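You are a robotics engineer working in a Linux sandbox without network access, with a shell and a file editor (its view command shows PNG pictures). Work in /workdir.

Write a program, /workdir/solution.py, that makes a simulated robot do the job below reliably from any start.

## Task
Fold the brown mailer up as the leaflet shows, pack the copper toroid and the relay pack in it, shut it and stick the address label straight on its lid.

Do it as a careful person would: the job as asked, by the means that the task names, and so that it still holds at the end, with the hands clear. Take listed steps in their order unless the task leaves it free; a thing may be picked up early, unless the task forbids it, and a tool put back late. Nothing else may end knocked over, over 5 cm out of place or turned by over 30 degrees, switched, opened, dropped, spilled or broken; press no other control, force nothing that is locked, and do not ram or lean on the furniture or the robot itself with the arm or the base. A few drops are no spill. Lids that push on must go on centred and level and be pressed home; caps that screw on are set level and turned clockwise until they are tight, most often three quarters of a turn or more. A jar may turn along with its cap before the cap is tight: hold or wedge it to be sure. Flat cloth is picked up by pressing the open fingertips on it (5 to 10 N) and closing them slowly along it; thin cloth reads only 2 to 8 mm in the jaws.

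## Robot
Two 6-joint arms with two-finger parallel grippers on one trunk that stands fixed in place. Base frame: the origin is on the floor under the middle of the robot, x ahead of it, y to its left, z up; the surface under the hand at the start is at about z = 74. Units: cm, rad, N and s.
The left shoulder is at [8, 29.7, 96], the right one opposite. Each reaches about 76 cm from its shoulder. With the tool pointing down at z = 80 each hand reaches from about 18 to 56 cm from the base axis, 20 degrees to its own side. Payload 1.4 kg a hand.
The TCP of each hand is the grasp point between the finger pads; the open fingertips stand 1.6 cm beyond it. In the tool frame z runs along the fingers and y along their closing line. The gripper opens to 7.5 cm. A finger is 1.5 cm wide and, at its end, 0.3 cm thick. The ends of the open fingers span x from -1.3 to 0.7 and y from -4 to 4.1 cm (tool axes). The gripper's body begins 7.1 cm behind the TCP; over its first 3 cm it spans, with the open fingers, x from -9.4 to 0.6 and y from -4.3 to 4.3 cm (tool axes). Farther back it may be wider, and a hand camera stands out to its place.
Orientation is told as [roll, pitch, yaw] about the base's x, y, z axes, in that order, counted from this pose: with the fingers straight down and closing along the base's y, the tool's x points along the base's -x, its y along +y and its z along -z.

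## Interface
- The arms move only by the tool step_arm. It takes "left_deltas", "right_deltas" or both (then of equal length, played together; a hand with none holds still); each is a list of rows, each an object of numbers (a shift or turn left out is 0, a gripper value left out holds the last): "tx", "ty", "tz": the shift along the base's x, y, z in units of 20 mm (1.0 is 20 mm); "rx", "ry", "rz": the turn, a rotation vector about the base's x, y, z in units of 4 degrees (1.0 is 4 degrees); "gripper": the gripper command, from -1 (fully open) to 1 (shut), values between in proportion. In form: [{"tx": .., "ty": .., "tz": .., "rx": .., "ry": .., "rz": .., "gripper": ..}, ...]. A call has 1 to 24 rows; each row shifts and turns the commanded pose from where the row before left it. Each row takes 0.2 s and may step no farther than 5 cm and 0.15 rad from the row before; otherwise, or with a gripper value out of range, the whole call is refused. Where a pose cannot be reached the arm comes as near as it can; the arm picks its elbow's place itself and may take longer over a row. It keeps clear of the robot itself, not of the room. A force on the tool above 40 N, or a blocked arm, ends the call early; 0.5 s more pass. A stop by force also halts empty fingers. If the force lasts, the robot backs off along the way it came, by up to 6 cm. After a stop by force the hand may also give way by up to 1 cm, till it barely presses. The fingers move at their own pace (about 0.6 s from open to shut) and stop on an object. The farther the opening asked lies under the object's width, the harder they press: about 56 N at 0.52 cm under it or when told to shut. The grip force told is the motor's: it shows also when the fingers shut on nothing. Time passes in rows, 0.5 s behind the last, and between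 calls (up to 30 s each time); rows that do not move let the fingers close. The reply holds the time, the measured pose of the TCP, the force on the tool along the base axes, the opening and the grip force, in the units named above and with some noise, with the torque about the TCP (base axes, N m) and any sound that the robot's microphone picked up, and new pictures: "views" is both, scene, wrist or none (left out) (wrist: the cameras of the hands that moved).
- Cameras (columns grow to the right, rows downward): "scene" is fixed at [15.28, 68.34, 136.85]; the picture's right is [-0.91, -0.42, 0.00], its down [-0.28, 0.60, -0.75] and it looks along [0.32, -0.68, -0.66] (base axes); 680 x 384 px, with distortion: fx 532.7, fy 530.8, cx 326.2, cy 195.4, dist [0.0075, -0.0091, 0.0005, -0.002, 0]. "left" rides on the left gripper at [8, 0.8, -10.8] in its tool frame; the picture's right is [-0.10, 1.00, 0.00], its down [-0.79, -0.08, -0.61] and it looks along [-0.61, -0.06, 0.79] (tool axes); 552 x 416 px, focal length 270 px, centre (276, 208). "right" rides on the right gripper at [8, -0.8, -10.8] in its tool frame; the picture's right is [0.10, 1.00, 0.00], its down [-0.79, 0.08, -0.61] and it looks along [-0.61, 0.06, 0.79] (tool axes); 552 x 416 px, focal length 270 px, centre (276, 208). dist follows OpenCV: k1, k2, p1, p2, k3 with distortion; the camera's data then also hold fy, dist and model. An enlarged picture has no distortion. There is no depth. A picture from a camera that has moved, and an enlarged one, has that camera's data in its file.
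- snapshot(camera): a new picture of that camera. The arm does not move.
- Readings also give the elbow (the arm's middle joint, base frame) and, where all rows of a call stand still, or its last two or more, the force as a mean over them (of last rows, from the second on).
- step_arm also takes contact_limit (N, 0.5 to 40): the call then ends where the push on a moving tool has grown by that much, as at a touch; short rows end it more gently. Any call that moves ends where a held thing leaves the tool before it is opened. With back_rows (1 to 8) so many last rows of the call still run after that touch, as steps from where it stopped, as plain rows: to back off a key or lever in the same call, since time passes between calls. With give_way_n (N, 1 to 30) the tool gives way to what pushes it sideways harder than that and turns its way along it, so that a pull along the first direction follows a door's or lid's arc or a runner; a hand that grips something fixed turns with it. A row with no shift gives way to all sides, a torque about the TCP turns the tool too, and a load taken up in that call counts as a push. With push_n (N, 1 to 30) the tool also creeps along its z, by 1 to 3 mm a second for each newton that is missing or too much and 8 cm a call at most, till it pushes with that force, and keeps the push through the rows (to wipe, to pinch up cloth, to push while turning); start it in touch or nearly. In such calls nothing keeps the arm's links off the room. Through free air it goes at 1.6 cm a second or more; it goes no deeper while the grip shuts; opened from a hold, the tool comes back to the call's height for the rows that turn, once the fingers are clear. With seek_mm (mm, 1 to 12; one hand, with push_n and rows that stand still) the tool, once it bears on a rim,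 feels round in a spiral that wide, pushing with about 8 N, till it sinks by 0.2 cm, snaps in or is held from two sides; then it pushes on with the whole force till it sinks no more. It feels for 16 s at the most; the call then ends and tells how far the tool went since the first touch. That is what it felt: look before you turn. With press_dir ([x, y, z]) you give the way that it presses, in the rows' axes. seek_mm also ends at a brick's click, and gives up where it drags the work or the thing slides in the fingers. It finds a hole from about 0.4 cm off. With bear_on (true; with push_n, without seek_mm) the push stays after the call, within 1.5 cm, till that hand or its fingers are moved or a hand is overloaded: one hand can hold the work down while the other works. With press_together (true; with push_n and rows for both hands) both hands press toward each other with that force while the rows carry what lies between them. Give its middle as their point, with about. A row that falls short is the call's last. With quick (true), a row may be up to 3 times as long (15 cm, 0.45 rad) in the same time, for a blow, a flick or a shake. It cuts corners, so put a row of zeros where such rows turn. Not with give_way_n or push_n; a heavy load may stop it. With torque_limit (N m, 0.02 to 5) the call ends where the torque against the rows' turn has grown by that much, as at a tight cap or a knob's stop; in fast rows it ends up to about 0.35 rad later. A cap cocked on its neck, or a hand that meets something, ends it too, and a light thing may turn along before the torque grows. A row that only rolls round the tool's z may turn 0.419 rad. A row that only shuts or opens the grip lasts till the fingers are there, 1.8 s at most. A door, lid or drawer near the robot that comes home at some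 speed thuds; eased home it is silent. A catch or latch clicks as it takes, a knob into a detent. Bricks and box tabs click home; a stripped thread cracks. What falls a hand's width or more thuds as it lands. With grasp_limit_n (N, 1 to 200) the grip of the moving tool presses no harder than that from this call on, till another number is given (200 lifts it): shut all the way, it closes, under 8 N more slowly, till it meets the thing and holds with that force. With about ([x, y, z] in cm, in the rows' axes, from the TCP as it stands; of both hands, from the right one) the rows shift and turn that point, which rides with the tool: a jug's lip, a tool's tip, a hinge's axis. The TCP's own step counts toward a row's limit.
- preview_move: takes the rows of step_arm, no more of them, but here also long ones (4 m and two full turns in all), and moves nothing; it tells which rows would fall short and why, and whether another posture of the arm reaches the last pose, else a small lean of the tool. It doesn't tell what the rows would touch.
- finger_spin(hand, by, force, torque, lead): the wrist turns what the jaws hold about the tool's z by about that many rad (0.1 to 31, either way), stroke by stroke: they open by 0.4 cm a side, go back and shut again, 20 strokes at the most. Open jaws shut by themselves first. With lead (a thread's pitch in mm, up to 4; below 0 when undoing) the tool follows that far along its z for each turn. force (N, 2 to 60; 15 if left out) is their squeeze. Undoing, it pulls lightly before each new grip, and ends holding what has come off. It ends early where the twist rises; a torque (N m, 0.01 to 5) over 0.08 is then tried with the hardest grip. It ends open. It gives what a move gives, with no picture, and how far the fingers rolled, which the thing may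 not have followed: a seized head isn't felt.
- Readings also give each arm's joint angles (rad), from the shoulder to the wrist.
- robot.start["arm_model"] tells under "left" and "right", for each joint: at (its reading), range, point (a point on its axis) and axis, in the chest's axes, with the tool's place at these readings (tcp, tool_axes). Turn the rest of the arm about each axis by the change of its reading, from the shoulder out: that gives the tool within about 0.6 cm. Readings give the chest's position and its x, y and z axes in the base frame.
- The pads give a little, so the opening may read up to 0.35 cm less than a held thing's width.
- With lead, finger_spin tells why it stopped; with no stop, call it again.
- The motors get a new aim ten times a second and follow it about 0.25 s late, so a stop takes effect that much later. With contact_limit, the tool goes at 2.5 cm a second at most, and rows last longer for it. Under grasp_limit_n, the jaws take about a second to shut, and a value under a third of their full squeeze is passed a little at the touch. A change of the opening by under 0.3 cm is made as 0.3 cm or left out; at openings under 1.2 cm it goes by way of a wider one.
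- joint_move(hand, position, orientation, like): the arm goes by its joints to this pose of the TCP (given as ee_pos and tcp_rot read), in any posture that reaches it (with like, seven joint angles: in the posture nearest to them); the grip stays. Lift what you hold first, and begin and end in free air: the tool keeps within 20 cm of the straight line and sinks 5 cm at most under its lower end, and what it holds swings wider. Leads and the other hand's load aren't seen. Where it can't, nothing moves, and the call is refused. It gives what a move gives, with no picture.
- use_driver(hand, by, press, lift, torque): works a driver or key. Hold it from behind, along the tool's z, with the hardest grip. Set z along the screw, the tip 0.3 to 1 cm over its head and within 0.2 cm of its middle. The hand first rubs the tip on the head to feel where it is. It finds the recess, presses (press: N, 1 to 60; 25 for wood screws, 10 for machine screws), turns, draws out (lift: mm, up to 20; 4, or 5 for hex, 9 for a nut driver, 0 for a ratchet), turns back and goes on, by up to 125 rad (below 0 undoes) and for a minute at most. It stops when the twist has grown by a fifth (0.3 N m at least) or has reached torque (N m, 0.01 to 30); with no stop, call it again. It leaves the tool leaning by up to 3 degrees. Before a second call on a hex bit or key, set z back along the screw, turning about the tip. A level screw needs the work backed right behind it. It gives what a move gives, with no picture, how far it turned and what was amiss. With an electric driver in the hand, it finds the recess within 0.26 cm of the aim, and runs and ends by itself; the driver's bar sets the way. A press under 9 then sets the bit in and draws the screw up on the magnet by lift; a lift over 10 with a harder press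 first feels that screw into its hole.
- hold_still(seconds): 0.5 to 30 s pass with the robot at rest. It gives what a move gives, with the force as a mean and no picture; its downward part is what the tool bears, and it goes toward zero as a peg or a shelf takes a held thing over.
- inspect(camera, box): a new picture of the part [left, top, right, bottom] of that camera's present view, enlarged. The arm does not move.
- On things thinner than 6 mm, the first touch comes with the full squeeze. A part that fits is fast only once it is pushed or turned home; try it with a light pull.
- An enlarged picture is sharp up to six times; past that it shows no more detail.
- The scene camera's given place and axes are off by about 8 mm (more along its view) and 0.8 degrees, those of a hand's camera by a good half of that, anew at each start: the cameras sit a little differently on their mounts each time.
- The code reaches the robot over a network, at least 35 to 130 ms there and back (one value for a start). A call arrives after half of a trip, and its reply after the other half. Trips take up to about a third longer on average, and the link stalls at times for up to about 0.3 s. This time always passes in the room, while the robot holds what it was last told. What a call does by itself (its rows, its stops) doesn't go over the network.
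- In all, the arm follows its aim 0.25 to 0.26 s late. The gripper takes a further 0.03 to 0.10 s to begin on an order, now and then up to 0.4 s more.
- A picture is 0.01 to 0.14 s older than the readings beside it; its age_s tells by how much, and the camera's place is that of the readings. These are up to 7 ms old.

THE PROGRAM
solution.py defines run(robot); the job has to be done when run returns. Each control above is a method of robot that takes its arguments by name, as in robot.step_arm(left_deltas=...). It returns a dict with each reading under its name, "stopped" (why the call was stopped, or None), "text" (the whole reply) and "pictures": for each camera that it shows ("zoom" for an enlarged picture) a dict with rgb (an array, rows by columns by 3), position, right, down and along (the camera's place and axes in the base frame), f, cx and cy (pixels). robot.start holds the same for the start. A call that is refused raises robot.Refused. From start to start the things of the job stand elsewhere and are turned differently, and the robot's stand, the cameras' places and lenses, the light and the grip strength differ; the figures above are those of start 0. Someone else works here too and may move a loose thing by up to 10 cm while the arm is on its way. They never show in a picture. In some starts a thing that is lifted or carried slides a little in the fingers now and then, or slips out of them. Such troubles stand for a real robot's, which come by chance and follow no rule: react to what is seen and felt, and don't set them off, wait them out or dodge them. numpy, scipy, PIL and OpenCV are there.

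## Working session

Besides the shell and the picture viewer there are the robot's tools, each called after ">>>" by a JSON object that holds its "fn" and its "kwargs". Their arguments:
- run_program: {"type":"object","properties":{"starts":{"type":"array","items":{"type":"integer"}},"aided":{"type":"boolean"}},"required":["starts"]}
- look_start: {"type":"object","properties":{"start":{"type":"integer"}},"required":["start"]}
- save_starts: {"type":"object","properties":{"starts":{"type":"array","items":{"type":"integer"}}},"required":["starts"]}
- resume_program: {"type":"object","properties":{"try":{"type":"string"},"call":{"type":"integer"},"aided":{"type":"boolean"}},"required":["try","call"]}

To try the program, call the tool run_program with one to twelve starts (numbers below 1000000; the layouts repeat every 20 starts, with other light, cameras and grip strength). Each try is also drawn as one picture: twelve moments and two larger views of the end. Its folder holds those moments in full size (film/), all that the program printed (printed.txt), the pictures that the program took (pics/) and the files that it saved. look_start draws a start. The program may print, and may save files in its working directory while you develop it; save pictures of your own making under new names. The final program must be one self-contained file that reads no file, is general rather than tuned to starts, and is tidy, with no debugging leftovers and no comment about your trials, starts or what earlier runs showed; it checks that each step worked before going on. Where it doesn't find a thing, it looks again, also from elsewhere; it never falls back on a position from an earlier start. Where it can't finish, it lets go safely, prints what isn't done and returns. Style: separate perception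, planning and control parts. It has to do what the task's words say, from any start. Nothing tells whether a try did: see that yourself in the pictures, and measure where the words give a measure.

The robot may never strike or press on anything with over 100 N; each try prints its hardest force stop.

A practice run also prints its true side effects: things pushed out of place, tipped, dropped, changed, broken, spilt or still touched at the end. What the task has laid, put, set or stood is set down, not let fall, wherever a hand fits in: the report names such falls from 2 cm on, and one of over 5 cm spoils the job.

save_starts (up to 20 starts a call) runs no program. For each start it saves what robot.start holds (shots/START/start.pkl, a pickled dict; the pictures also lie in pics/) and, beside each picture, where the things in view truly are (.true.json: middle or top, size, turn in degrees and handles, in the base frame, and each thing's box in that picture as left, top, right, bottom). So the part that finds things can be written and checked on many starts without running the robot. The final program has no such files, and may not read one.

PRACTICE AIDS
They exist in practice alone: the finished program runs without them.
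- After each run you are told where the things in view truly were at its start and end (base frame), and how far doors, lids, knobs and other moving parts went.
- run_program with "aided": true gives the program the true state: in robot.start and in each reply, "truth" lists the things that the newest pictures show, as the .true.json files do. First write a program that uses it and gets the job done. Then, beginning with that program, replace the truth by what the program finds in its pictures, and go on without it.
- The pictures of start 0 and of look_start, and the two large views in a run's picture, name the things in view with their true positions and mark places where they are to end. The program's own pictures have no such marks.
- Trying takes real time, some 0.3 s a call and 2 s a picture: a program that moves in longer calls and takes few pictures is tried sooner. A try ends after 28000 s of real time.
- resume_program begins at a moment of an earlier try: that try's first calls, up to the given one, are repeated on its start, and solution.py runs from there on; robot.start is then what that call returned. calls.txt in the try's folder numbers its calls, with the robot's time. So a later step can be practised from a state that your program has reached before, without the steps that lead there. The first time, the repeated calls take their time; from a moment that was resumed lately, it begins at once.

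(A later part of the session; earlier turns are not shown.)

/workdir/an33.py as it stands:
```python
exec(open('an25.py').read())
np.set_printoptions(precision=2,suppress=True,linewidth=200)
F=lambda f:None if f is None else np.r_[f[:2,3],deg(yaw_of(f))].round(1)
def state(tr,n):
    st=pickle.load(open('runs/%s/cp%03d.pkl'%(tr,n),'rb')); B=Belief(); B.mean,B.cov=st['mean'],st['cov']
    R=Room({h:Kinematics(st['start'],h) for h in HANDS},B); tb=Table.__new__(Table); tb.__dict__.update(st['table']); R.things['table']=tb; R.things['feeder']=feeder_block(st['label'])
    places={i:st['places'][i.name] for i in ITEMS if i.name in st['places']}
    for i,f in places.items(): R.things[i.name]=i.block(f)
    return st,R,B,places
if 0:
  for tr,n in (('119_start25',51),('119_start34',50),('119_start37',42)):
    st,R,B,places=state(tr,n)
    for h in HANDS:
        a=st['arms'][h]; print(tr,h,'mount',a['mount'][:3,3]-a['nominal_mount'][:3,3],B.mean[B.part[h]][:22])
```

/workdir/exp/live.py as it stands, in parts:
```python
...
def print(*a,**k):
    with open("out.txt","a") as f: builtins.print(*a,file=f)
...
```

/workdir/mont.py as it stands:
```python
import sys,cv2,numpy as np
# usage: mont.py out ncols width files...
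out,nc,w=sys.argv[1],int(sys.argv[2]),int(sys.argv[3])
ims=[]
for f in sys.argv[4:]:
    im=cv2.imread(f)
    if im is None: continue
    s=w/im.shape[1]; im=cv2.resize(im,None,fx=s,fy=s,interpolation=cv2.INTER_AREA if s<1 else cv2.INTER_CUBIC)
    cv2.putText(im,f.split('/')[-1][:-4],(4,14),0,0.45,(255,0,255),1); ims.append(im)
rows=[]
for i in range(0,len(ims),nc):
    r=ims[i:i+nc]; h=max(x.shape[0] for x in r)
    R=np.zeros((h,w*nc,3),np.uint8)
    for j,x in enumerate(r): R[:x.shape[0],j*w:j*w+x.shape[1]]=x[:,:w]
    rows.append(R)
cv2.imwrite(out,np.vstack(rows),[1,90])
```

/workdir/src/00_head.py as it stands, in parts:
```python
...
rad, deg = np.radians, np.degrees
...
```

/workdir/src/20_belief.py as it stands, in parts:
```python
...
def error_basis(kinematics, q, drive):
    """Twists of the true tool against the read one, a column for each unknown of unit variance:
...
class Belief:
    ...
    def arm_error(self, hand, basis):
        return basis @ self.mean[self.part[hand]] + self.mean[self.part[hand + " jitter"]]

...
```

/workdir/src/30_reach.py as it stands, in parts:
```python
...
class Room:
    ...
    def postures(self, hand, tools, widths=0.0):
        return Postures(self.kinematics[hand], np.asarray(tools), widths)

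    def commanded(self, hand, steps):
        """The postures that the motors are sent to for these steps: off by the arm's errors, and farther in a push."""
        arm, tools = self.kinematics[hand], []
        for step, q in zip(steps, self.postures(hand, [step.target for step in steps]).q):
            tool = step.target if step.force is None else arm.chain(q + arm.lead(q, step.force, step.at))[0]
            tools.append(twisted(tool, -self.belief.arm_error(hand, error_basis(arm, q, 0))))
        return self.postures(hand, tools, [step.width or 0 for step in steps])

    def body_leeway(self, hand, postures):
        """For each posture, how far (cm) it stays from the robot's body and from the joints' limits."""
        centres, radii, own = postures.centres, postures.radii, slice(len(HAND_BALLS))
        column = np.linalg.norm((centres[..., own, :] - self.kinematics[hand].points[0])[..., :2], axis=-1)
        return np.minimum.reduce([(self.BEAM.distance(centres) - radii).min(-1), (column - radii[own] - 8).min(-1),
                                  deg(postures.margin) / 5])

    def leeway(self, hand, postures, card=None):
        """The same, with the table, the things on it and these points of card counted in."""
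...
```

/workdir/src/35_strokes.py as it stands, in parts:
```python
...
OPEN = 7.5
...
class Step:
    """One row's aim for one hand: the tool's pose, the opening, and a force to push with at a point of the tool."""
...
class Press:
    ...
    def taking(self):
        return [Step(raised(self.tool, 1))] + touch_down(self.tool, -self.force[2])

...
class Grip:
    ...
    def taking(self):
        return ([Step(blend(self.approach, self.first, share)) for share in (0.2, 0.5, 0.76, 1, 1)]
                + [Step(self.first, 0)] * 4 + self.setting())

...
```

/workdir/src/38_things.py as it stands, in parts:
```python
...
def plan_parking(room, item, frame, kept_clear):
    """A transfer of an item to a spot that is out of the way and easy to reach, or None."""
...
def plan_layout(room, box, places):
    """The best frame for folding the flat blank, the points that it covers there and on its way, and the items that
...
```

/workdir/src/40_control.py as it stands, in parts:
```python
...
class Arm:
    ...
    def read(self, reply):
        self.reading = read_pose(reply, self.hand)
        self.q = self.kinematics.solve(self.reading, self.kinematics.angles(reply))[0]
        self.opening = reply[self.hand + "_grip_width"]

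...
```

View /workdir/runs/122_start10/film.png

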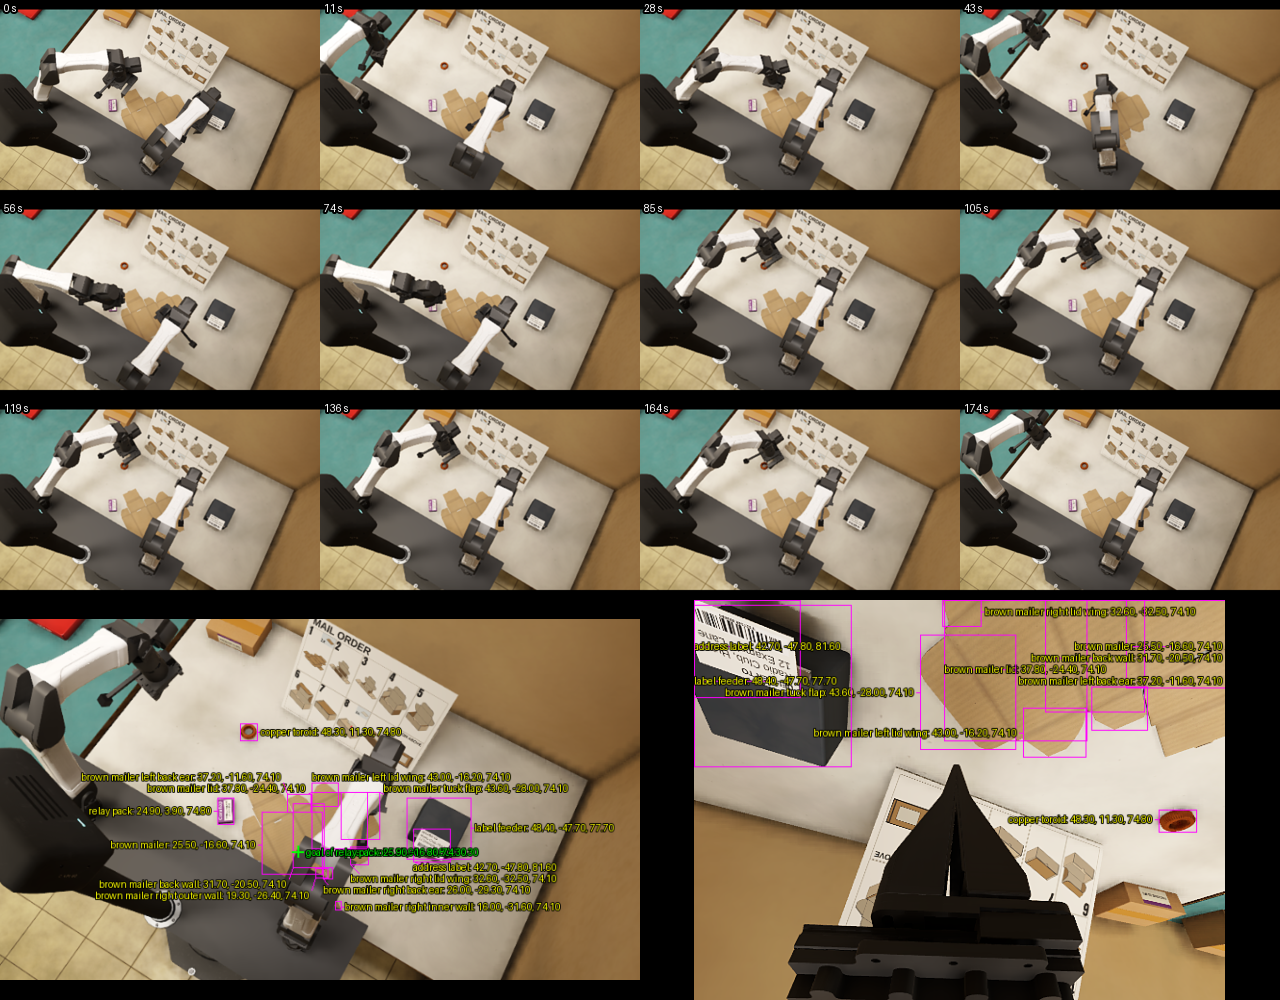

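```bash
cd /workdir && cat an25.py | head -20; cat > an38.py <<'E'
exec(open('an33.py').read())
st,R,B,places=state('122_start10',54)
home,covered,way=plan_layout(R,B.box,places); print(F(home),[i.name for i in way])
for it in way:
    p=plan_parking(R,it,places[it],covered)
    print(it.name,p.hand,'taking',p.taking[:3,3],p.taking[:3,2],p.taking[:3,0],'margin',deg(R.postures(p.hand,p.taking).margin),deg(R.postures(p.hand,p.taking).q))
    K=R.kinematics[p.hand]; q=R.postures(p.hand,p.taking).q
    print(' err',B.arm_error(p.hand,error_basis(K,q,0)), 'cmd leeway',R.body_leeway(p.hand,R.commanded(p.hand,[Step(p.taking,OPEN)])),R.leeway(p.hand,R.postures(p.hand,[p.taking],OPEN)))
print(st['arms']['left'].keys())
E
python3 an38.py; cat src/20_belief.py
```

```text
exec(open('an0.py').read())
def pics_of(path):
    D=pickle.load(open(path,'rb')); out=[]
    for d in D['pics']:
        p=Picture.__new__(Picture); p.__dict__.update(d); p.smooth=cv2.GaussianBlur(p.rgb.astype(np.float32),(0,0),0.7)+4; p.warmth=1-p.smooth[...,2]/p.smooth[...,0]; out.append(p)
    B=Belief(); B.mean,B.cov=D['mean'].copy(),D['cov'].copy()
    return out,B,D['truth']
[ 37.5   0.  -92. ] ['relay pack', 'copper toroid']
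# ---------------------------------------------------------------- perception: cameras and estimation


class Picture:
    """An undistorted picture with its pinhole model and the pose that the robot reads for it."""

    def __init__(self, data, source):
        self.source = source
        self.f, self.centre = data["f"], vec(data["cx"] - 0.5, data["cy"] - 0.5)
        self.rgb = np.ascontiguousarray(data["rgb"])
        if np.any(data.get("dist", 0)):
            matrix = lambda fy: np.array([[self.f, 0, self.centre[0]], [0, fy, self.centre[1]], [0, 0, 1]])
            self.rgb = cv2.undistort(self.rgb, matrix(data["fy"]), np.array(data["dist"]), None, matrix(self.f))
        axes = np.array([data["right"], data["down"], data["along"]]).T
        self.read = pose(data["position"], Rotation.from_matrix(axes).as_matrix())
        self.pose = self.read
        self.size = vec(*self.rgb.shape[1::-1])
        self.smooth = cv2.GaussianBlur(self.rgb.astype(np.float32), (0, 0), 0.7) + 4
        self.warmth = 1 - self.smooth[..., 2] / self.smooth[..., 0]

    def colours(self):
        return Colours(self)

    def project(self, points):
        local = apply(inv(self.pose), points)
        return local[..., :2] / np.maximum(local[..., 2:], 1e-3) * self.f + self.centre

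    def rays(self, pixels):
        flat = (np.asarray(pixels, float) - self.centre) / self.f
        return np.concatenate([flat, np.ones_like(flat[..., :1])], -1) @ self.pose[:3, :3].T

    def on_level(self, pixels, height):
        """Where the rays of these pixels meet a level plane."""
        rays = self.rays(pixels)
        return self.pose[:3, 3] + rays * (height - self.pose[2, 3]) / rays[..., 2:]

    def gradients(self, points, normals):
        """How the pixel of each point moves along its normal as the point moves in the room."""
        local = apply(inv(self.pose), points)
        along = -np.sum(normals * local[:, :2], 1) / local[:, 2]
        return (np.c_[normals, along] * self.f / local[:, 2:]) @ self.pose[:3, :3].T


def disc(radius):
    return cv2.getStructuringElement(cv2.MORPH_ELLIPSE, (2 * int(round(radius)) + 1,) * 2)


class Colours:
    """Masks of a picture's colours, judged against the pale table."""

    def __init__(self, picture):
        rgb = picture.smooth
        bright = rgb.max(2)
        pale = (picture.warmth < 0.3) & (bright > 0.6 * np.percentile(bright, 95))
        ground = np.median(rgb[pale], 0) if pale.mean() > 0.02 else np.percentile(bright, 95) * vec(1, 0.95, 0.87)
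        red, green, blue = np.moveaxis(rgb / ground, -1, 0)
        self.light = green
        self.dark = np.maximum(red, blue) < 0.42
        self.hidden = cv2.dilate(np.uint8((bright < 85) & (blue > 0.66 * red)), np.ones((5, 5)))
        self.pale = (np.abs(np.log(blue / red)) < 0.2) & (green > 0.55)
        self.card = (blue < 0.75 * red) & (red < 1.4 * green) & (red > green) & (red > 0.45)
        self.brown = (blue < 0.66 * red) & (red < 1.6 * green)
        self.copper = (red > 1.55 * green) & (blue < 0.8 * green + 0.04) & (red > 0.25)
        self.purple = (red > 1.12 * green + 0.03) & (blue > 1.1 * green + 0.03)


def sample(image, pixels, border=0.0):
    pixels = pixels.astype(np.float32)
    return cv2.remap(image, pixels[..., 0], pixels[..., 1], cv2.INTER_LINEAR, borderValue=[border] * 3)


def twisted(t, twist):
    """A pose shifted, and turned about its own origin, along the base's axes."""
    return pose(t[:3, 3] + twist[:3], rot(twist[3:]) @ t[:3, :3])


def gravity_torques(tool, points, axes):
    """Rough torque (N m) that the links' weight puts on each joint."""
    centres = [points[0], (points[1] + points[2]) / 2, (points[2] + points[3]) / 2, points[4], points[5],
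               apply(tool, [-4.4, 0, -10])]
    weights = vec(0, 1.4, 1.0, 0.45, 0.4, 0.7) * 0.0981
    return vec(*[np.cross(weights[j:] @ (np.array(centres[j:]) - points[j]), -Z) @ axes[j] for j in range(6)])


def error_basis(kinematics, q, drive):
    """Twists of the true tool against the read one, a column for each unknown of unit variance:
    joint offsets, the tool's seat, sag, play (drive: each joint's last direction) and the arm's footing."""
    tool, points, axes = kinematics.chain(q)
    joints = np.vstack([np.cross(axes, tool[:3, 3] - points).T, axes.T]) * rad(1)
    seat = np.kron(np.diag([0.4, rad(1.5)]), tool[:3, :3])
    sag = joints * gravity_torques(tool, points, axes) * vec(0, 0.1, 0.1, 1, 1, 0)
    shift = np.eye(6, 3) * 0.3
    lean = np.vstack([np.cross(np.eye(3), tool[:3, 3] - points[0]).T, np.eye(3)]) * rad(0.6)
    return np.hstack([joints * 1.5, seat, sag[:, 1:5], joints * drive * 0.15, shift, lean])


class Belief:
    """Gaussian estimate of both arms' errors, the scene camera's error and the mailer's state."""

    SIZES = {"left": 28, "right": 28, "left jitter": 6, "right jitter": 6, "scene": 6, "box": 6,
             "hinges": len(HINGES)}
    JITTER = np.r_[[0.06] * 3, [rad(0.17)] * 3]

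    def __init__(self):
        ends = np.cumsum(list(self.SIZES.values()))
        self.part = {name: np.arange(end - size, end) for (name, size), end in zip(self.SIZES.items(), ends)}
        self.forget()

    def forget(self):
        self.mean = np.zeros(sum(self.SIZES.values()))
        self.cov = np.eye(len(self.mean))
        self.reset("scene", 0, np.r_[[0.9] * 3, [rad(0.8)] * 3])
        self.reset("hinges", 0, 2e-3)
        for hand in HANDS:
            self.hand_moved(hand)

    def reset(self, part, mean, sigma):
        index = self.part[part] if isinstance(part, str) else np.atleast_1d(part)
        self.mean[index] = mean
        self.cov[index, :] = self.cov[:, index] = 0
        self.cov[index, index] = np.square(sigma)

    def loosen(self, part, sigma):
        index = self.part[part] if isinstance(part, str) else np.atleast_1d(part)
        self.cov[index, index] += np.square(sigma)

    def hand_moved(self, hand):
        self.reset(hand + " jitter", 0, self.JITTER)

    def nudged(self, shift, turn):
        """Notes that the mailer may have slid by so many cm and degrees."""
        self.loosen("box", [shift, shift, 0, 0, 0, rad(turn)])

    def hinge(self, name):
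        return self.part["hinges"][HINGES.index(name)]

    def put(self, frame, shift, turn):
        """Takes the mailer to lie on the table in this frame, within so many cm and degrees."""
        self.reset("box", np.r_[frame[:2, 3], TABLE_Z, 0, 0, yaw_of(frame)], [shift, shift, 0.02, 1e-3, 1e-3, rad(turn)])

    def expect(self, name, angle, sigma):
        self.reset(self.hinge(name), rad(angle), rad(sigma))

    @property
    def box(self):
        state = self.mean[self.part["box"]]
        return pose(state[:3], rot(np.r_[state[3:5], 0]) @ rot(Z * state[5]))

    @property
    def angles(self):
        return dict(zip(HINGES, self.mean[self.part["hinges"]]))

    def arm_error(self, hand, basis):
        return basis @ self.mean[self.part[hand]] + self.mean[self.part[hand + " jitter"]]

    def place_camera(self, picture):
        """Sets the picture's true pose; returns its twist's Jacobian and the point that it turns about."""
        jacobian = np.zeros((6, len(self.mean)))
        if picture.source == "scene":
            picture.pose = twisted(picture.read, self.mean[self.part["scene"]])
            jacobian[:, self.part["scene"]] = np.eye(6)
            return jacobian, picture.pose[:3, 3]
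        tool = twisted(picture.tool, self.arm_error(picture.source, picture.basis))
        picture.pose = tool @ picture.mount
        jacobian[:, self.part[picture.source]] = picture.basis
        jacobian[:, self.part[picture.source + " jitter"]] = np.eye(6)
        return jacobian, tool[:3, 3]

    def take_over(self, other):
        self.mean, self.cov = other.mean.copy(), other.cov.copy()

    def copy(self):
        other = Belief()
        other.take_over(self)
        return other


def find_fingertips(picture, mount):
    """The camera's mount, shifted so that the open fingertips lie where a close-up shows them; or None."""
    corners = np.array([[0.55, s * 3.87, TIP - 0.02] for s in (-1, 1)])
    found, width = [], int(picture.size[0]) // 2
    for left in (0, width):
        bright = picture.smooth[:, left:left + width].max(2)
        finger, ground = np.percentile(bright, 3), np.percentile(bright[:len(bright) // 2], 50)
        labels = cv2.connectedComponents(cv2.morphologyEx(np.uint8(bright < 0.6 * finger + 0.4 * ground), cv2.MORPH_OPEN, disc(2)))[1]
        counts = np.bincount(labels[-1])[1:]
        if not counts.any():
            return None
        rows, columns = np.nonzero(labels == 1 + np.argmax(counts))
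        found.append(vec(left + columns[rows < rows.min() + 0.005 * picture.f].mean(), rows.min() - 0.5))

    def misses(shift):
        picture.pose = pose(shift) @ mount
        return np.r_[(picture.project(corners) - found).ravel(), shift]

    fit = least_squares(misses, np.zeros(3))
    return pose(fit.x) @ mount if np.linalg.norm(fit.x) < 2.8 and np.abs(fit.fun[:4]).max() < 0.015 * picture.f else NoneTraceback (most recent call last):
  File "/workdir/an38.py", line 6, in <module>
    print(it.name,p.hand,'taking',p.taking[:3,3],p.taking[:3,2],p.taking[:3,0],'margin',deg(R.postures(p.hand,p.taking).margin),deg(R.postures(p.hand,p.taking).q))
                  ^^^^^^
AttributeError: 'NoneType' object has no attribute 'hand'
```

```bash
cd /workdir && sed -i 's/^    print(it.name,p.hand/    if p is None: continue\n    print(it.name,p.hand/' an38.py && python3 an38.py; sed -i 's/,54)/,42)/' an38.py; python3 an38.py;  python3 mont.py v/a.jpg 2 600 runs/122_start10/s058_item_left.jpg runs/122_start10/s064_trouble.jpg runs/122_start10/s044_item_left.jpg runs/122_start10/s049_trouble.jpg
```

```text
[ 37.5   0.  -92. ] ['relay pack', 'copper toroid']
copper toroid left taking [47.89 11.37 75.87] [ 0.12 -0.07 -0.99] [-0.86  0.5  -0.14] margin 25.483034240169395 [24.24 56.06 72.24 43.74 89.2  -5.71]
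 err [-1.01  1.23 -0.02  0.01  0.04 -0.07] cmd leeway [4.73] [0.54]
dict_keys(['hand', 'drive', 'trim', 'lead', 'width', 'reading', 'q', 'opening', 'command', 'aim', 'mount'])
[ 37.5   0.  -92. ] ['relay pack', 'copper toroid']
relay pack left taking [25.23  4.23 75.87] [-0.43 -0.31 -0.85] [ 0.69  0.5  -0.53] margin 16.636579583134655 [  44.32   32.76  118.32   34.91   58.51 -101.36]
 err [-0.29  0.76  0.04 -0.03  0.02 -0.05] cmd leeway [1.5] [1.43]
copper toroid left taking [47.89 11.37 75.87] [ 0.12 -0.07 -0.99] [-0.86  0.5  -0.14] margin 25.483034240169395 [24.24 56.06 72.24 43.74 89.2  -5.71]
 err [-1.02  1.19 -0.02  0.    0.05 -0.08] cmd leeway [4.74] [0.54]
dict_keys(['hand', 'drive', 'trim', 'lead', 'width', 'reading', 'q', 'opening', 'command', 'aim', 'mount'])
```

View /workdir/v/a.jpg

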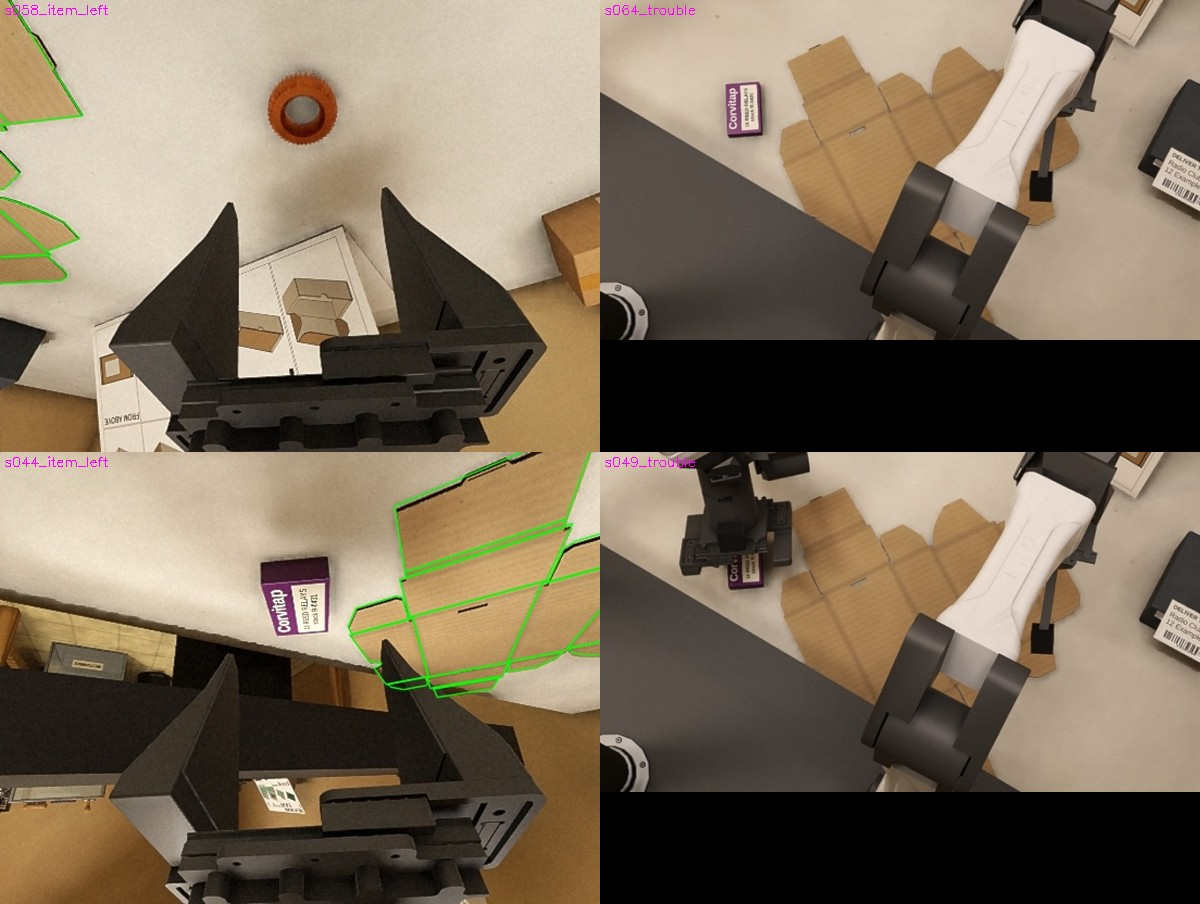

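```bash
cd /workdir && cat src/50_folding.py; grep -n "reset_command" src/*.py
```

```text
# ---------------------------------------------------------------- control: working on the card


class Bench:
    """Both hands at work on the mailer."""

    def __init__(self, rig, watcher):
        self.rig, self.belief, self.room, self.arms = rig, rig.belief, rig.room, rig.arms
        self.watcher, self.holding, self.misses = watcher, {}, collections.Counter()

    def play(self, frame, options=None, **paths):
        self.rig.play({hand: [step.within(frame) for step in path] for hand, path in paths.items()}, **options or {})

    def slide(self, plan):
        """Slides the mailer along a path under the fingertips."""
        hand, tools = plan.hand, [frame @ plan.hold for frame in plan.path]
        self.rig.travel({hand: OPEN}, **{hand: raised(tools[0], 4), OTHER[hand]: rest_pose(OTHER[hand])})
        self.rig.settle(hand, within=0.25, tries=2)
        self.watcher.look(hand)
        self.rig.play({hand: [Step(raised(tools[0], z)) for z in (2.5, 1.2)] + touch_down(tools[0], plan.PRESS)})
        held = inv(self.arms[hand].tool) @ self.belief.box
        pull = lambda a, b: plan.PRESS * (0.25 * (b[:3, 3] - a[:3, 3]) / max(gap(a, b)[0], 1) - Z)
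        self.rig.play({hand: [Step(b, force=pull(a, b)) for a, b in zip(tools, tools[1:])]})
        last = Step(tools[-1], force=pull(*tools[-2:]))
        for _ in range(3):
            end = self.arms[hand].tool @ held
            end = level(*end[:2, 3], yaw_of(end))
            self.note("slid", hand, at=np.r_[end[:2, 3], deg(yaw_of(end))], to=np.r_[plan.path[-1][:2, 3], deg(yaw_of(plan.path[-1]))])
            if gap(end, plan.path[-1])[0] < 0.4:
                break
            last = Step(last.target, force=last.force + 1.5 * np.clip(plan.path[-1][:3, 3] - end[:3, 3], -1.5, 1.5))
            self.rig.play({hand: [last] * 2})
        self.belief.put(end, 0.8, 5)
        self.let_go(hand, 4)

    def carry(self, plan):
        """Slides the mailer to a new place by its front wall."""
        hand, grip, goal = plan.hand, plan.grip, plan.goal
        self.take_hold(hand, grip, **{OTHER[hand]: rest_pose(OTHER[hand])})
        self.rig.play({hand: [Step(frame @ grip.tool) for frame in frames_between(self.holding[hand][0], goal)]})
        self.rig.settle(hand, within=0.2, tries=2)
        self.belief.put(goal, 0.6, 3)
        self.holding[hand] = (goal, grip)

    def tip(self, hand, frame, own=(0, 0, TIP)):
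        """Where a point of the tool is, in the mailer's frame."""
        return apply(inv(frame) @ self.arms[hand].tool, own)

    def stand_on(self, plan, frame, start, at):
        """Touches down gently; returns the press to ask for so that the force read comes to the plan's."""
        gentle = plan.PRESS - 7
        self.play(frame, **{plan.hand: touch_down(start, gentle, at)})
        return float(np.clip(plan.PRESS + gentle - self.rig.reply[plan.hand + "_wrist_force"][2], gentle, plan.PRESS + 2))

    def catch_edge(self, plan, frame):
        """Shuts the fingers on a flat edge, each time with their tips levelled a little differently; returns the tool's
        pose and the press."""
        hand = plan.hand
        start = plan.start(0, rad(plan.TILTS[self.misses[hand] % len(plan.TILTS)]))
        self.rig.go(speed=1, **{hand: frame @ raised(start, 0.7)})
        self.rig.settle(hand, within=0.06)
        press = self.stand_on(plan, frame, start, plan.middle)
        step = Step(start, 6.0, -Z * press, plan.middle)
        self.play(frame, dict(grasp_limit_n=13), **{hand: [step] * 5})
        self.note("catch", hand, misses=self.misses[hand])
        if self.arms[hand].opening < 6.7:
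            self.misses[hand] += 1
            self.open_pinch(hand, frame, step)
            raise Trouble("the fingers did not catch the edge")
        return start, press

    def pinch(self, plan):
        """Raises a panel's edge with one hand."""
        hand, name, other = plan.hand, plan.edge.name, OTHER[plan.hand]
        self.rig.travel({hand: OPEN}, **{hand: self.belief.box @ raised(plan.start(0), 3.5), other: rest_pose(other)})
        self.watcher.look(hand)
        frame, angle = self.belief.box, max(slope(self.belief.angles, name), 0)
        rolls = np.linspace(0, plan.roll, math.ceil(plan.roll / plan.PACE) + 1)
        if angle < rad(4):
            start, press = self.catch_edge(plan, frame)
            path, squeeze = plan.rolling(start, rolls[1:], press + 2), 13
        else:
            start = plan.start(angle, rad(0.7))
            self.rig.go(speed=1, **{hand: frame @ raised(start, 0.7)})
            press = self.stand_on(plan, frame, start, plan.standing)
            path, squeeze = plan.rolling(start, np.r_[0, 0, 0, rolls, plan.roll], press + 2), 8
        self.play(frame, dict(grasp_limit_n=squeeze), **{hand: path})
        self.note("rolled", hand)
        self.open_pinch(hand, frame, path[-1])
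        self.belief.expect(name, deg(self.belief.angles[name]) + 12, 8)

    def fold_over(self, plan, end=143, dwell=8):
        """Pushes a raised panel over to an angle, so that its crease takes a set."""
        hand, holder, edge, frame = plan.hand, OTHER[plan.hand], plan.edge, self.belief.box
        start = self.belief.angles[edge.name]
        depth = min(plan.DEPTH, edge.length * math.sin(start) - 0.4)
        self.rig.travel(dict.fromkeys(HANDS, 0), **{hand: frame @ plan.tool(start, -1.5, 1.0), holder: frame @ plan.hold.approach})
        path = [Step(plan.tool(start, depth * k, beyond)) for k, beyond in ((0, 0.9), (1, 0.9), (1, 0.7), (1, 0.4), (1, 0.1))]
        path += [Step(plan.tool(start, depth), force=-edge.out * push) for push in (1.5, 3)]
        self.play(frame, **{hand: path, holder: plan.hold.taking()})
        self.holding[holder] = (frame, plan.hold)
        angles = np.r_[np.arange(deg(start) + 5, 55, 5), np.arange(max(60, deg(start) + 5), end, 9), end]
        extra = 0.0
        for part in np.split(angles, np.searchsorted(angles, [65, 100, 130])):
            path = [Step(plan.tool(rad(a), depth), force=edge.direction(rad(a + 90)) * edge.moment / (edge.length - depth)
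                         - edge.out * (np.interp(a, [30, 70], [3, 0]) + extra * math.sin(rad(a))) - Z * np.interp(a, [140, 175], [0, 5]))
                    for a in part]
            if path:
                self.play(frame, **{hand: path})
                lag = self.tip(hand, frame, plan.corner) - apply(path[-1].target, plan.corner)
                extra += 1.5 * (lag @ edge.out) * (part[-1] > 80)
                self.note("at", hand, angle=part[-1], lag=lag)
        self.rig.robot.hold_still(seconds=dwell)
        path = [Step(plan.tool(rad(a), depth)) for a in np.arange(end - 14, 75, -14)]
        self.play(frame, **{hand: path + [Step(pose(edge.out * 0.5 * k + Z * 0.9 * k) @ path[-1].target) for k in (1, 2, 3)]})
        self.belief.nudged(0.2, 1)
        self.belief.expect(edge.name, 0.56 * end, 7)

    def take_hold(self, holder, hold, widths=None, **goals):
        """Brings the holding hand to its hold, unless it is there already; the other hand goes to its goal."""
        widths = dict(widths or {})
        there = holder in self.holding and gap(self.holding[holder][1].tool, hold.tool)[0] < 0.1
        self.release(*goals, *[] if there else [holder])
        if not there:
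            widths[holder], goals[holder] = hold.width, self.belief.box @ hold.approach
        if goals:
            self.rig.travel(widths, **goals)
        if not there:
            self.rig.settle(holder, within=0.15, tries=2)
            self.watcher.look(holder)
            self.play(self.belief.box, **{holder: hold.taking()})
            self.holding[holder] = (self.belief.box, hold)
            self.belief.nudged(0.2, 1.5)
            if isinstance(hold, FrontGrip):
                self.belief.expect("front", 89, 2)
        if OTHER[holder] in widths:
            self.rig.settle(OTHER[holder], within=0.25, tries=2)
            self.watcher.look(OTHER[holder])

    def release(self, *hands):
        """Takes these hands off the mailer, if they hold it."""
        held = {hand: self.holding.pop(hand) for hand in hands if hand in self.holding}
        for part in (lambda hold: hold.loosening(), lambda hold: hold.leaving()):
            paths = {hand: [step.within(frame) for step in part(hold)] for hand, (frame, hold) in held.items() if part(hold)}
            if paths:
                self.rig.play(paths)
        for _, hold in held.values():
            if isinstance(hold, FrontGrip) and not self.watcher.locked:
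                self.belief.expect("front", deg(hold.wall), 4)

    def reach_in(self, plan):
        first = plan.stages[0]
        self.play(self.belief.box, **{plan.hand: [Step(plan.drawn_back(first, share)) for share in (0.75, 0.5, 0.3, 0.15, 0, 0)]})

    def push(self, plan, dwell=0):
        first = plan.stages[0]
        self.take_hold(OTHER[plan.hand], plan.hold, {plan.hand: first.width}, **{plan.hand: self.belief.box @ plan.drawn_back(first)})
        self.reach_in(plan)
        self.sweep(plan)
        self.come_back(plan, dwell)

    def swing(self, plan, dwell):
        """Creases a panel by gripping it and turning it about its hinge."""
        hand, (first, gripped) = plan.hand, plan.stages[:2]
        self.take_hold(OTHER[hand], plan.hold, {hand: first.width}, **{hand: self.belief.box @ plan.drawn_back(first)})
        self.reach_in(plan)
        self.play(self.belief.box, **{hand: [plan.step(gripped)] * 4})
        self.note("gripped", hand)
        if self.arms[hand].opening < 0.1:
            raise Trouble(f"the fingers missed the {plan.panel}")
        self.sweep(plan, 1, feedback=plan.panel.endswith("wing"))
        self.come_back(plan, dwell)
        self.release(OTHER[hand])
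        self.belief.nudged(0.5, 2)

    def roll(self, plan):
        """Raises a side wall, rolls its strip over the ears and presses the tab home."""
        side, holder, s = plan.hand, OTHER[plan.hand], SIDES[plan.hand]
        axes = plan.stages[0].axes
        under = lambda out, height=0.0: placed(axes, vec(s * (19.2 + out), -2.6, 0.9 + height), tip_corner(axes, -Z))
        self.take_hold(holder, plan.hold, {side: 0}, **{side: self.belief.box @ under(3.5, 2)})
        frame, grip = self.belief.box, self.holding[holder][1]
        own = lambda steps: [step.within(inv(frame) @ self.holding[holder][0]) for step in steps]
        self.play(frame, **{holder: own(grip.lifting((3, 7, 11, 15, 19, 19))),
                            side: [Step(under(3.5, height)) for height in (1.5, 1, 0.6, 0.3, 0.1, 0)]})
        self.rig.settle(*HANDS, within=0.15, tries=2)
        self.play(frame, **{side: [Step(under(out)) for out in (2.6, 1.7, 0.8, 0)]})
        self.note("under", side)
        self.play(frame, **{holder: own(grip.lifting((15, 11, 7, 3, 0)) + [Step(grip.tool, force=grip.force)]),
                            side: [plan.step(stage) for stage in plan.between(*plan.stages[:2], 0.7)]})
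        self.sweep(plan, 1, feedback=False)
        self.note("curled", side)
        self.belief.nudged(0.4, 1.5)
        self.seat_tab(side, frame, plan.stages[-1].axes)
        for part in ("outer", "top", "inner", "front ear", "back ear"):
            self.belief.expect(f"{side} {part}", 89.5, 1)
            self.watcher.locked.add(f"{side} {part}")
        self.belief.expect("front", 88, 3)

    def seat_tab(self, side, frame, axes):
        """Squeezes a rolled wall and strokes it downward until its tab clicks."""
        astride, clicks = lambda z: placed(axes, vec(SIDES[side] * 8.4, 0, z), (0, 0, TIP)), self.rig.clicks
        self.play(frame, **{side: [Step(astride(1.6), 1.7)] * 2 + [Step(astride(1.9), 0)] * 4})
        for squeeze in (6, 7.5, 5):
            self.play(frame, dict(grasp_limit_n=squeeze), **{side: [Step(astride(1.9), 0)] * 6})
            self.note("light", side)
            if self.arms[side].opening < 0.6:
                break
            self.play(frame, **{side: [Step(astride(z), 0, -Z * squeeze * k) for z, k in ((1.6, 0.3), (1.3, 0.6), (1, 0.9), (0.7, 1.2), (0.7, 1.2))]})
            self.note("stroked", side)
            self.play(frame, dict(grasp_limit_n=200), **{side: [Step(astride(1.2), 0)] + [Step(astride(1.2), 1.6)] * 3})
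            if self.rig.clicks > clicks:
                break
            self.play(frame, **{side: [Step(astride(1.9), 1.6)] * 2 + [Step(astride(1.9), 0)] * 4})
        self.play(frame, dict(grasp_limit_n=200), **{side: [Step(astride(1.4) @ pose(-Z * back), 3) for back in (0, 0, 1, 3, 5, 7)]})
        if self.rig.clicks == clicks:
            raise Trouble(f"the {side} wall's tab did not click")

    def shut(self, plan):
        """Leads the creased tuck in behind the front wall and presses the lid down."""
        hand, holder = plan.hand, OTHER[plan.hand]
        self.take_hold(holder, plan.hold, {hand: plan.WIDE}, **{hand: self.belief.box @ plan.approach})
        frame = self.belief.box
        try:
            self.play(frame, **{hand: plan.bending})
            self.note("wedged", hand)
            self.keep_to(hand, frame, plan.leaning)
            self.note("leaned", hand)
            self.release(holder)
            self.keep_to(hand, frame, plan.leading)
            self.note("led", hand)
            self.play(frame, **{hand: plan.pressing})
            self.note("pressed", hand)
            if self.tip(hand, frame, plan.pressing[-1].at)[2] > HEIGHT + 1.1:
                raise Trouble("the lid did not go down")
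            self.rig.robot.hold_still(seconds=30)
            for name in ("lid", "tuck", "left wing", "right wing"):
                self.belief.expect(name, 90, 3)
        finally:
            self.belief.nudged(0.5, 2)
            self.let_go(hand, 3, OPEN)
            self.rig.rise(hand, TABLE_Z + 19)

    def keep_to(self, hand, frame, path):
        """Plays a path bit by bit, pushing the harder the farther the fingers trail it."""
        more = np.zeros(3)
        for first in range(0, len(path), 2):
            part = path[first:first + 2]
            for _ in range(4):
                self.play(frame, **{hand: [Step(step.target, step.width, step.force + more, step.at) for step in part]})
                part = part[-1:]
                lag = apply(part[0].target, part[0].at) - self.tip(hand, frame, part[0].at)
                more = more + Push.GAIN * lag
                if np.linalg.norm(lag) < 0.4:
                    break
            self.note("kept", hand, lag=lag, more=more)
            if np.linalg.norm(lag) > 0.9:
                raise Trouble("something is in the hand's way")

    def raise_back_wall(self, push, pinch):
        """One hand lifts the flat back wall a little by its ear; the other slips a finger under the tuck and lifts it over."""
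        self.rig.travel({pinch.hand: OPEN, push.hand: 0}, **{pinch.hand: self.belief.box @ raised(pinch.start(0), 3.5),
                                                             push.hand: self.belief.box @ push.drawn_back(push.stages[0])})
        self.watcher.look(*HANDS)
        frame = self.belief.box
        start, press = self.catch_edge(pinch, frame)
        path = pinch.rolling(start, rad([2.5, 5.5, 8]), press + 2)
        self.play(frame, dict(grasp_limit_n=13), **{pinch.hand: path})
        self.note("pinched", pinch.hand)
        if self.arms[pinch.hand].opening < 6.3:
            self.misses[pinch.hand] += 1
            self.open_pinch(pinch.hand, frame, path[-1])
            raise Trouble("the back wall slipped from the fingers")
        self.reach_in(push)
        self.open_pinch(pinch.hand, frame, path[-1])
        self.belief.expect("back", 4, 4)
        self.take_hold(pinch.hand, push.hold)
        self.sweep(push)
        self.come_back(push, 0)

    def open_pinch(self, hand, frame, last):
        self.play(frame, dict(grasp_limit_n=200), **{hand: [Step(last.target, width, last.force * k, last.at) for width, k in
                                                            ((last.width, 0.6), (OPEN, 0.5), (OPEN, 0.4), (OPEN, 0))]
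                                                     + [Step(raised(last.target, z)) for z in (0.5, 1.5, 3)]})
        self.belief.nudged(0.4, 2)

    def act(self, plan, stages, more=np.zeros(3), then=()):
        """Takes the working hand through these stages of a push, and the holding hand along if it has to tilt the mailer."""
        paths = {plan.hand: [step.within(self.belief.box) for step in [plan.step(stage, more) for stage in stages] + list(then)]}
        if "tilt" in stages[0].angles:
            frame, grip = self.holding[OTHER[plan.hand]]
            paths[OTHER[plan.hand]] = [step.within(frame) for step in grip.lifting([stage.angles["tilt"] for stage in stages])]
        self.rig.play(paths)

    def sweep(self, plan, first=0, feedback=True):
        """Carries out a push from one of its stages on; the holding hand stays down."""
        hand, frame = plan.hand, self.belief.box
        more = np.zeros(3)
        for a, b in zip(plan.stages[first:], plan.stages[first + 1:]):
            stages = plan.between(a, b)
            for _ in range(1 + plan.CORRECTIONS):
                self.act(plan, stages, more)
                lag = apply(plan.step(b).target, plan.tip(b)) - self.tip(hand, frame, plan.tip(b))
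                more, stages = more + plan.GAIN * feedback * lag, [b]
                more *= min(1.0, 5 / (np.linalg.norm(more) + 1e-9))
                if (abs(lag @ plan.normal(b)) < 0.45 and np.linalg.norm(lag) < 0.8) or not feedback:
                    break
            self.note("at", hand, angles=np.array(list(b.angles.values())), lag=lag, more=more)

    def come_back(self, plan, dwell):
        """Lets the crease take its set, and follows the panel back."""
        hand, frame = plan.hand, self.belief.box
        if dwell:
            self.rig.robot.hold_still(seconds=dwell)
        self.note("pushed", hand)
        stages = plan.stages[-1:] + plan.returns
        self.act(plan, [stage for a, b in zip(stages, stages[1:]) for stage in plan.between(a, b, 2.0)])
        self.play(frame, **{hand: [Step(plan.drawn_back(stages[-1], share)) for share in (0, 0.2, 0.5, 1)]})
        self.belief.nudged(0.2, 1)
        for name, angle in stages[-1].angles.items():
            if name in HINGES and abs(rad(angle) - self.belief.angles[name]) > rad(3):
                self.belief.expect(name, angle, 8)

    def let_go(self, hand, height, width=None):
        goal = self.arms[hand].goal
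        self.rig.play({hand: [Step(goal, force=-Z * press) for press in (4, 0)] + [Step(raised(goal, z), width) for z in (0.5, 1.5, height)]})

    def back_off(self):
        """After trouble: lets go of whatever the hands hold or press on, and draws them back."""
        card = cKDTree(apply(self.belief.box, mailer_points(self.belief.angles)))
        for hand in sorted(HANDS, key=lambda hand: hand in self.holding):
            arm = self.arms[hand]
            try:
                if hand in self.holding:
                    self.release(hand)
                elif card.query(apply(arm.tool, FINGERTIP))[0] < 3 or apply(arm.tool, FINGERTIP)[2] < TABLE_Z + 3:
                    width = min(max(arm.opening + 1.5, 2.5), OPEN)
                    self.rig.play({hand: [Step(arm.tool @ pose(-Z * back), width) for back in (0, 0.3, 1, 2.5, 4, 5.5)]}, grasp_limit_n=200)
            except Trouble:
                self.rig.reset_command(hand)
        self.belief.nudged(0.8, 4)

    def note(self, *_, **__):
        pass
src/40_control.py:152:    def reset_command(self, hand):
src/50_folding.py:340:                self.rig.reset_command(hand)
```

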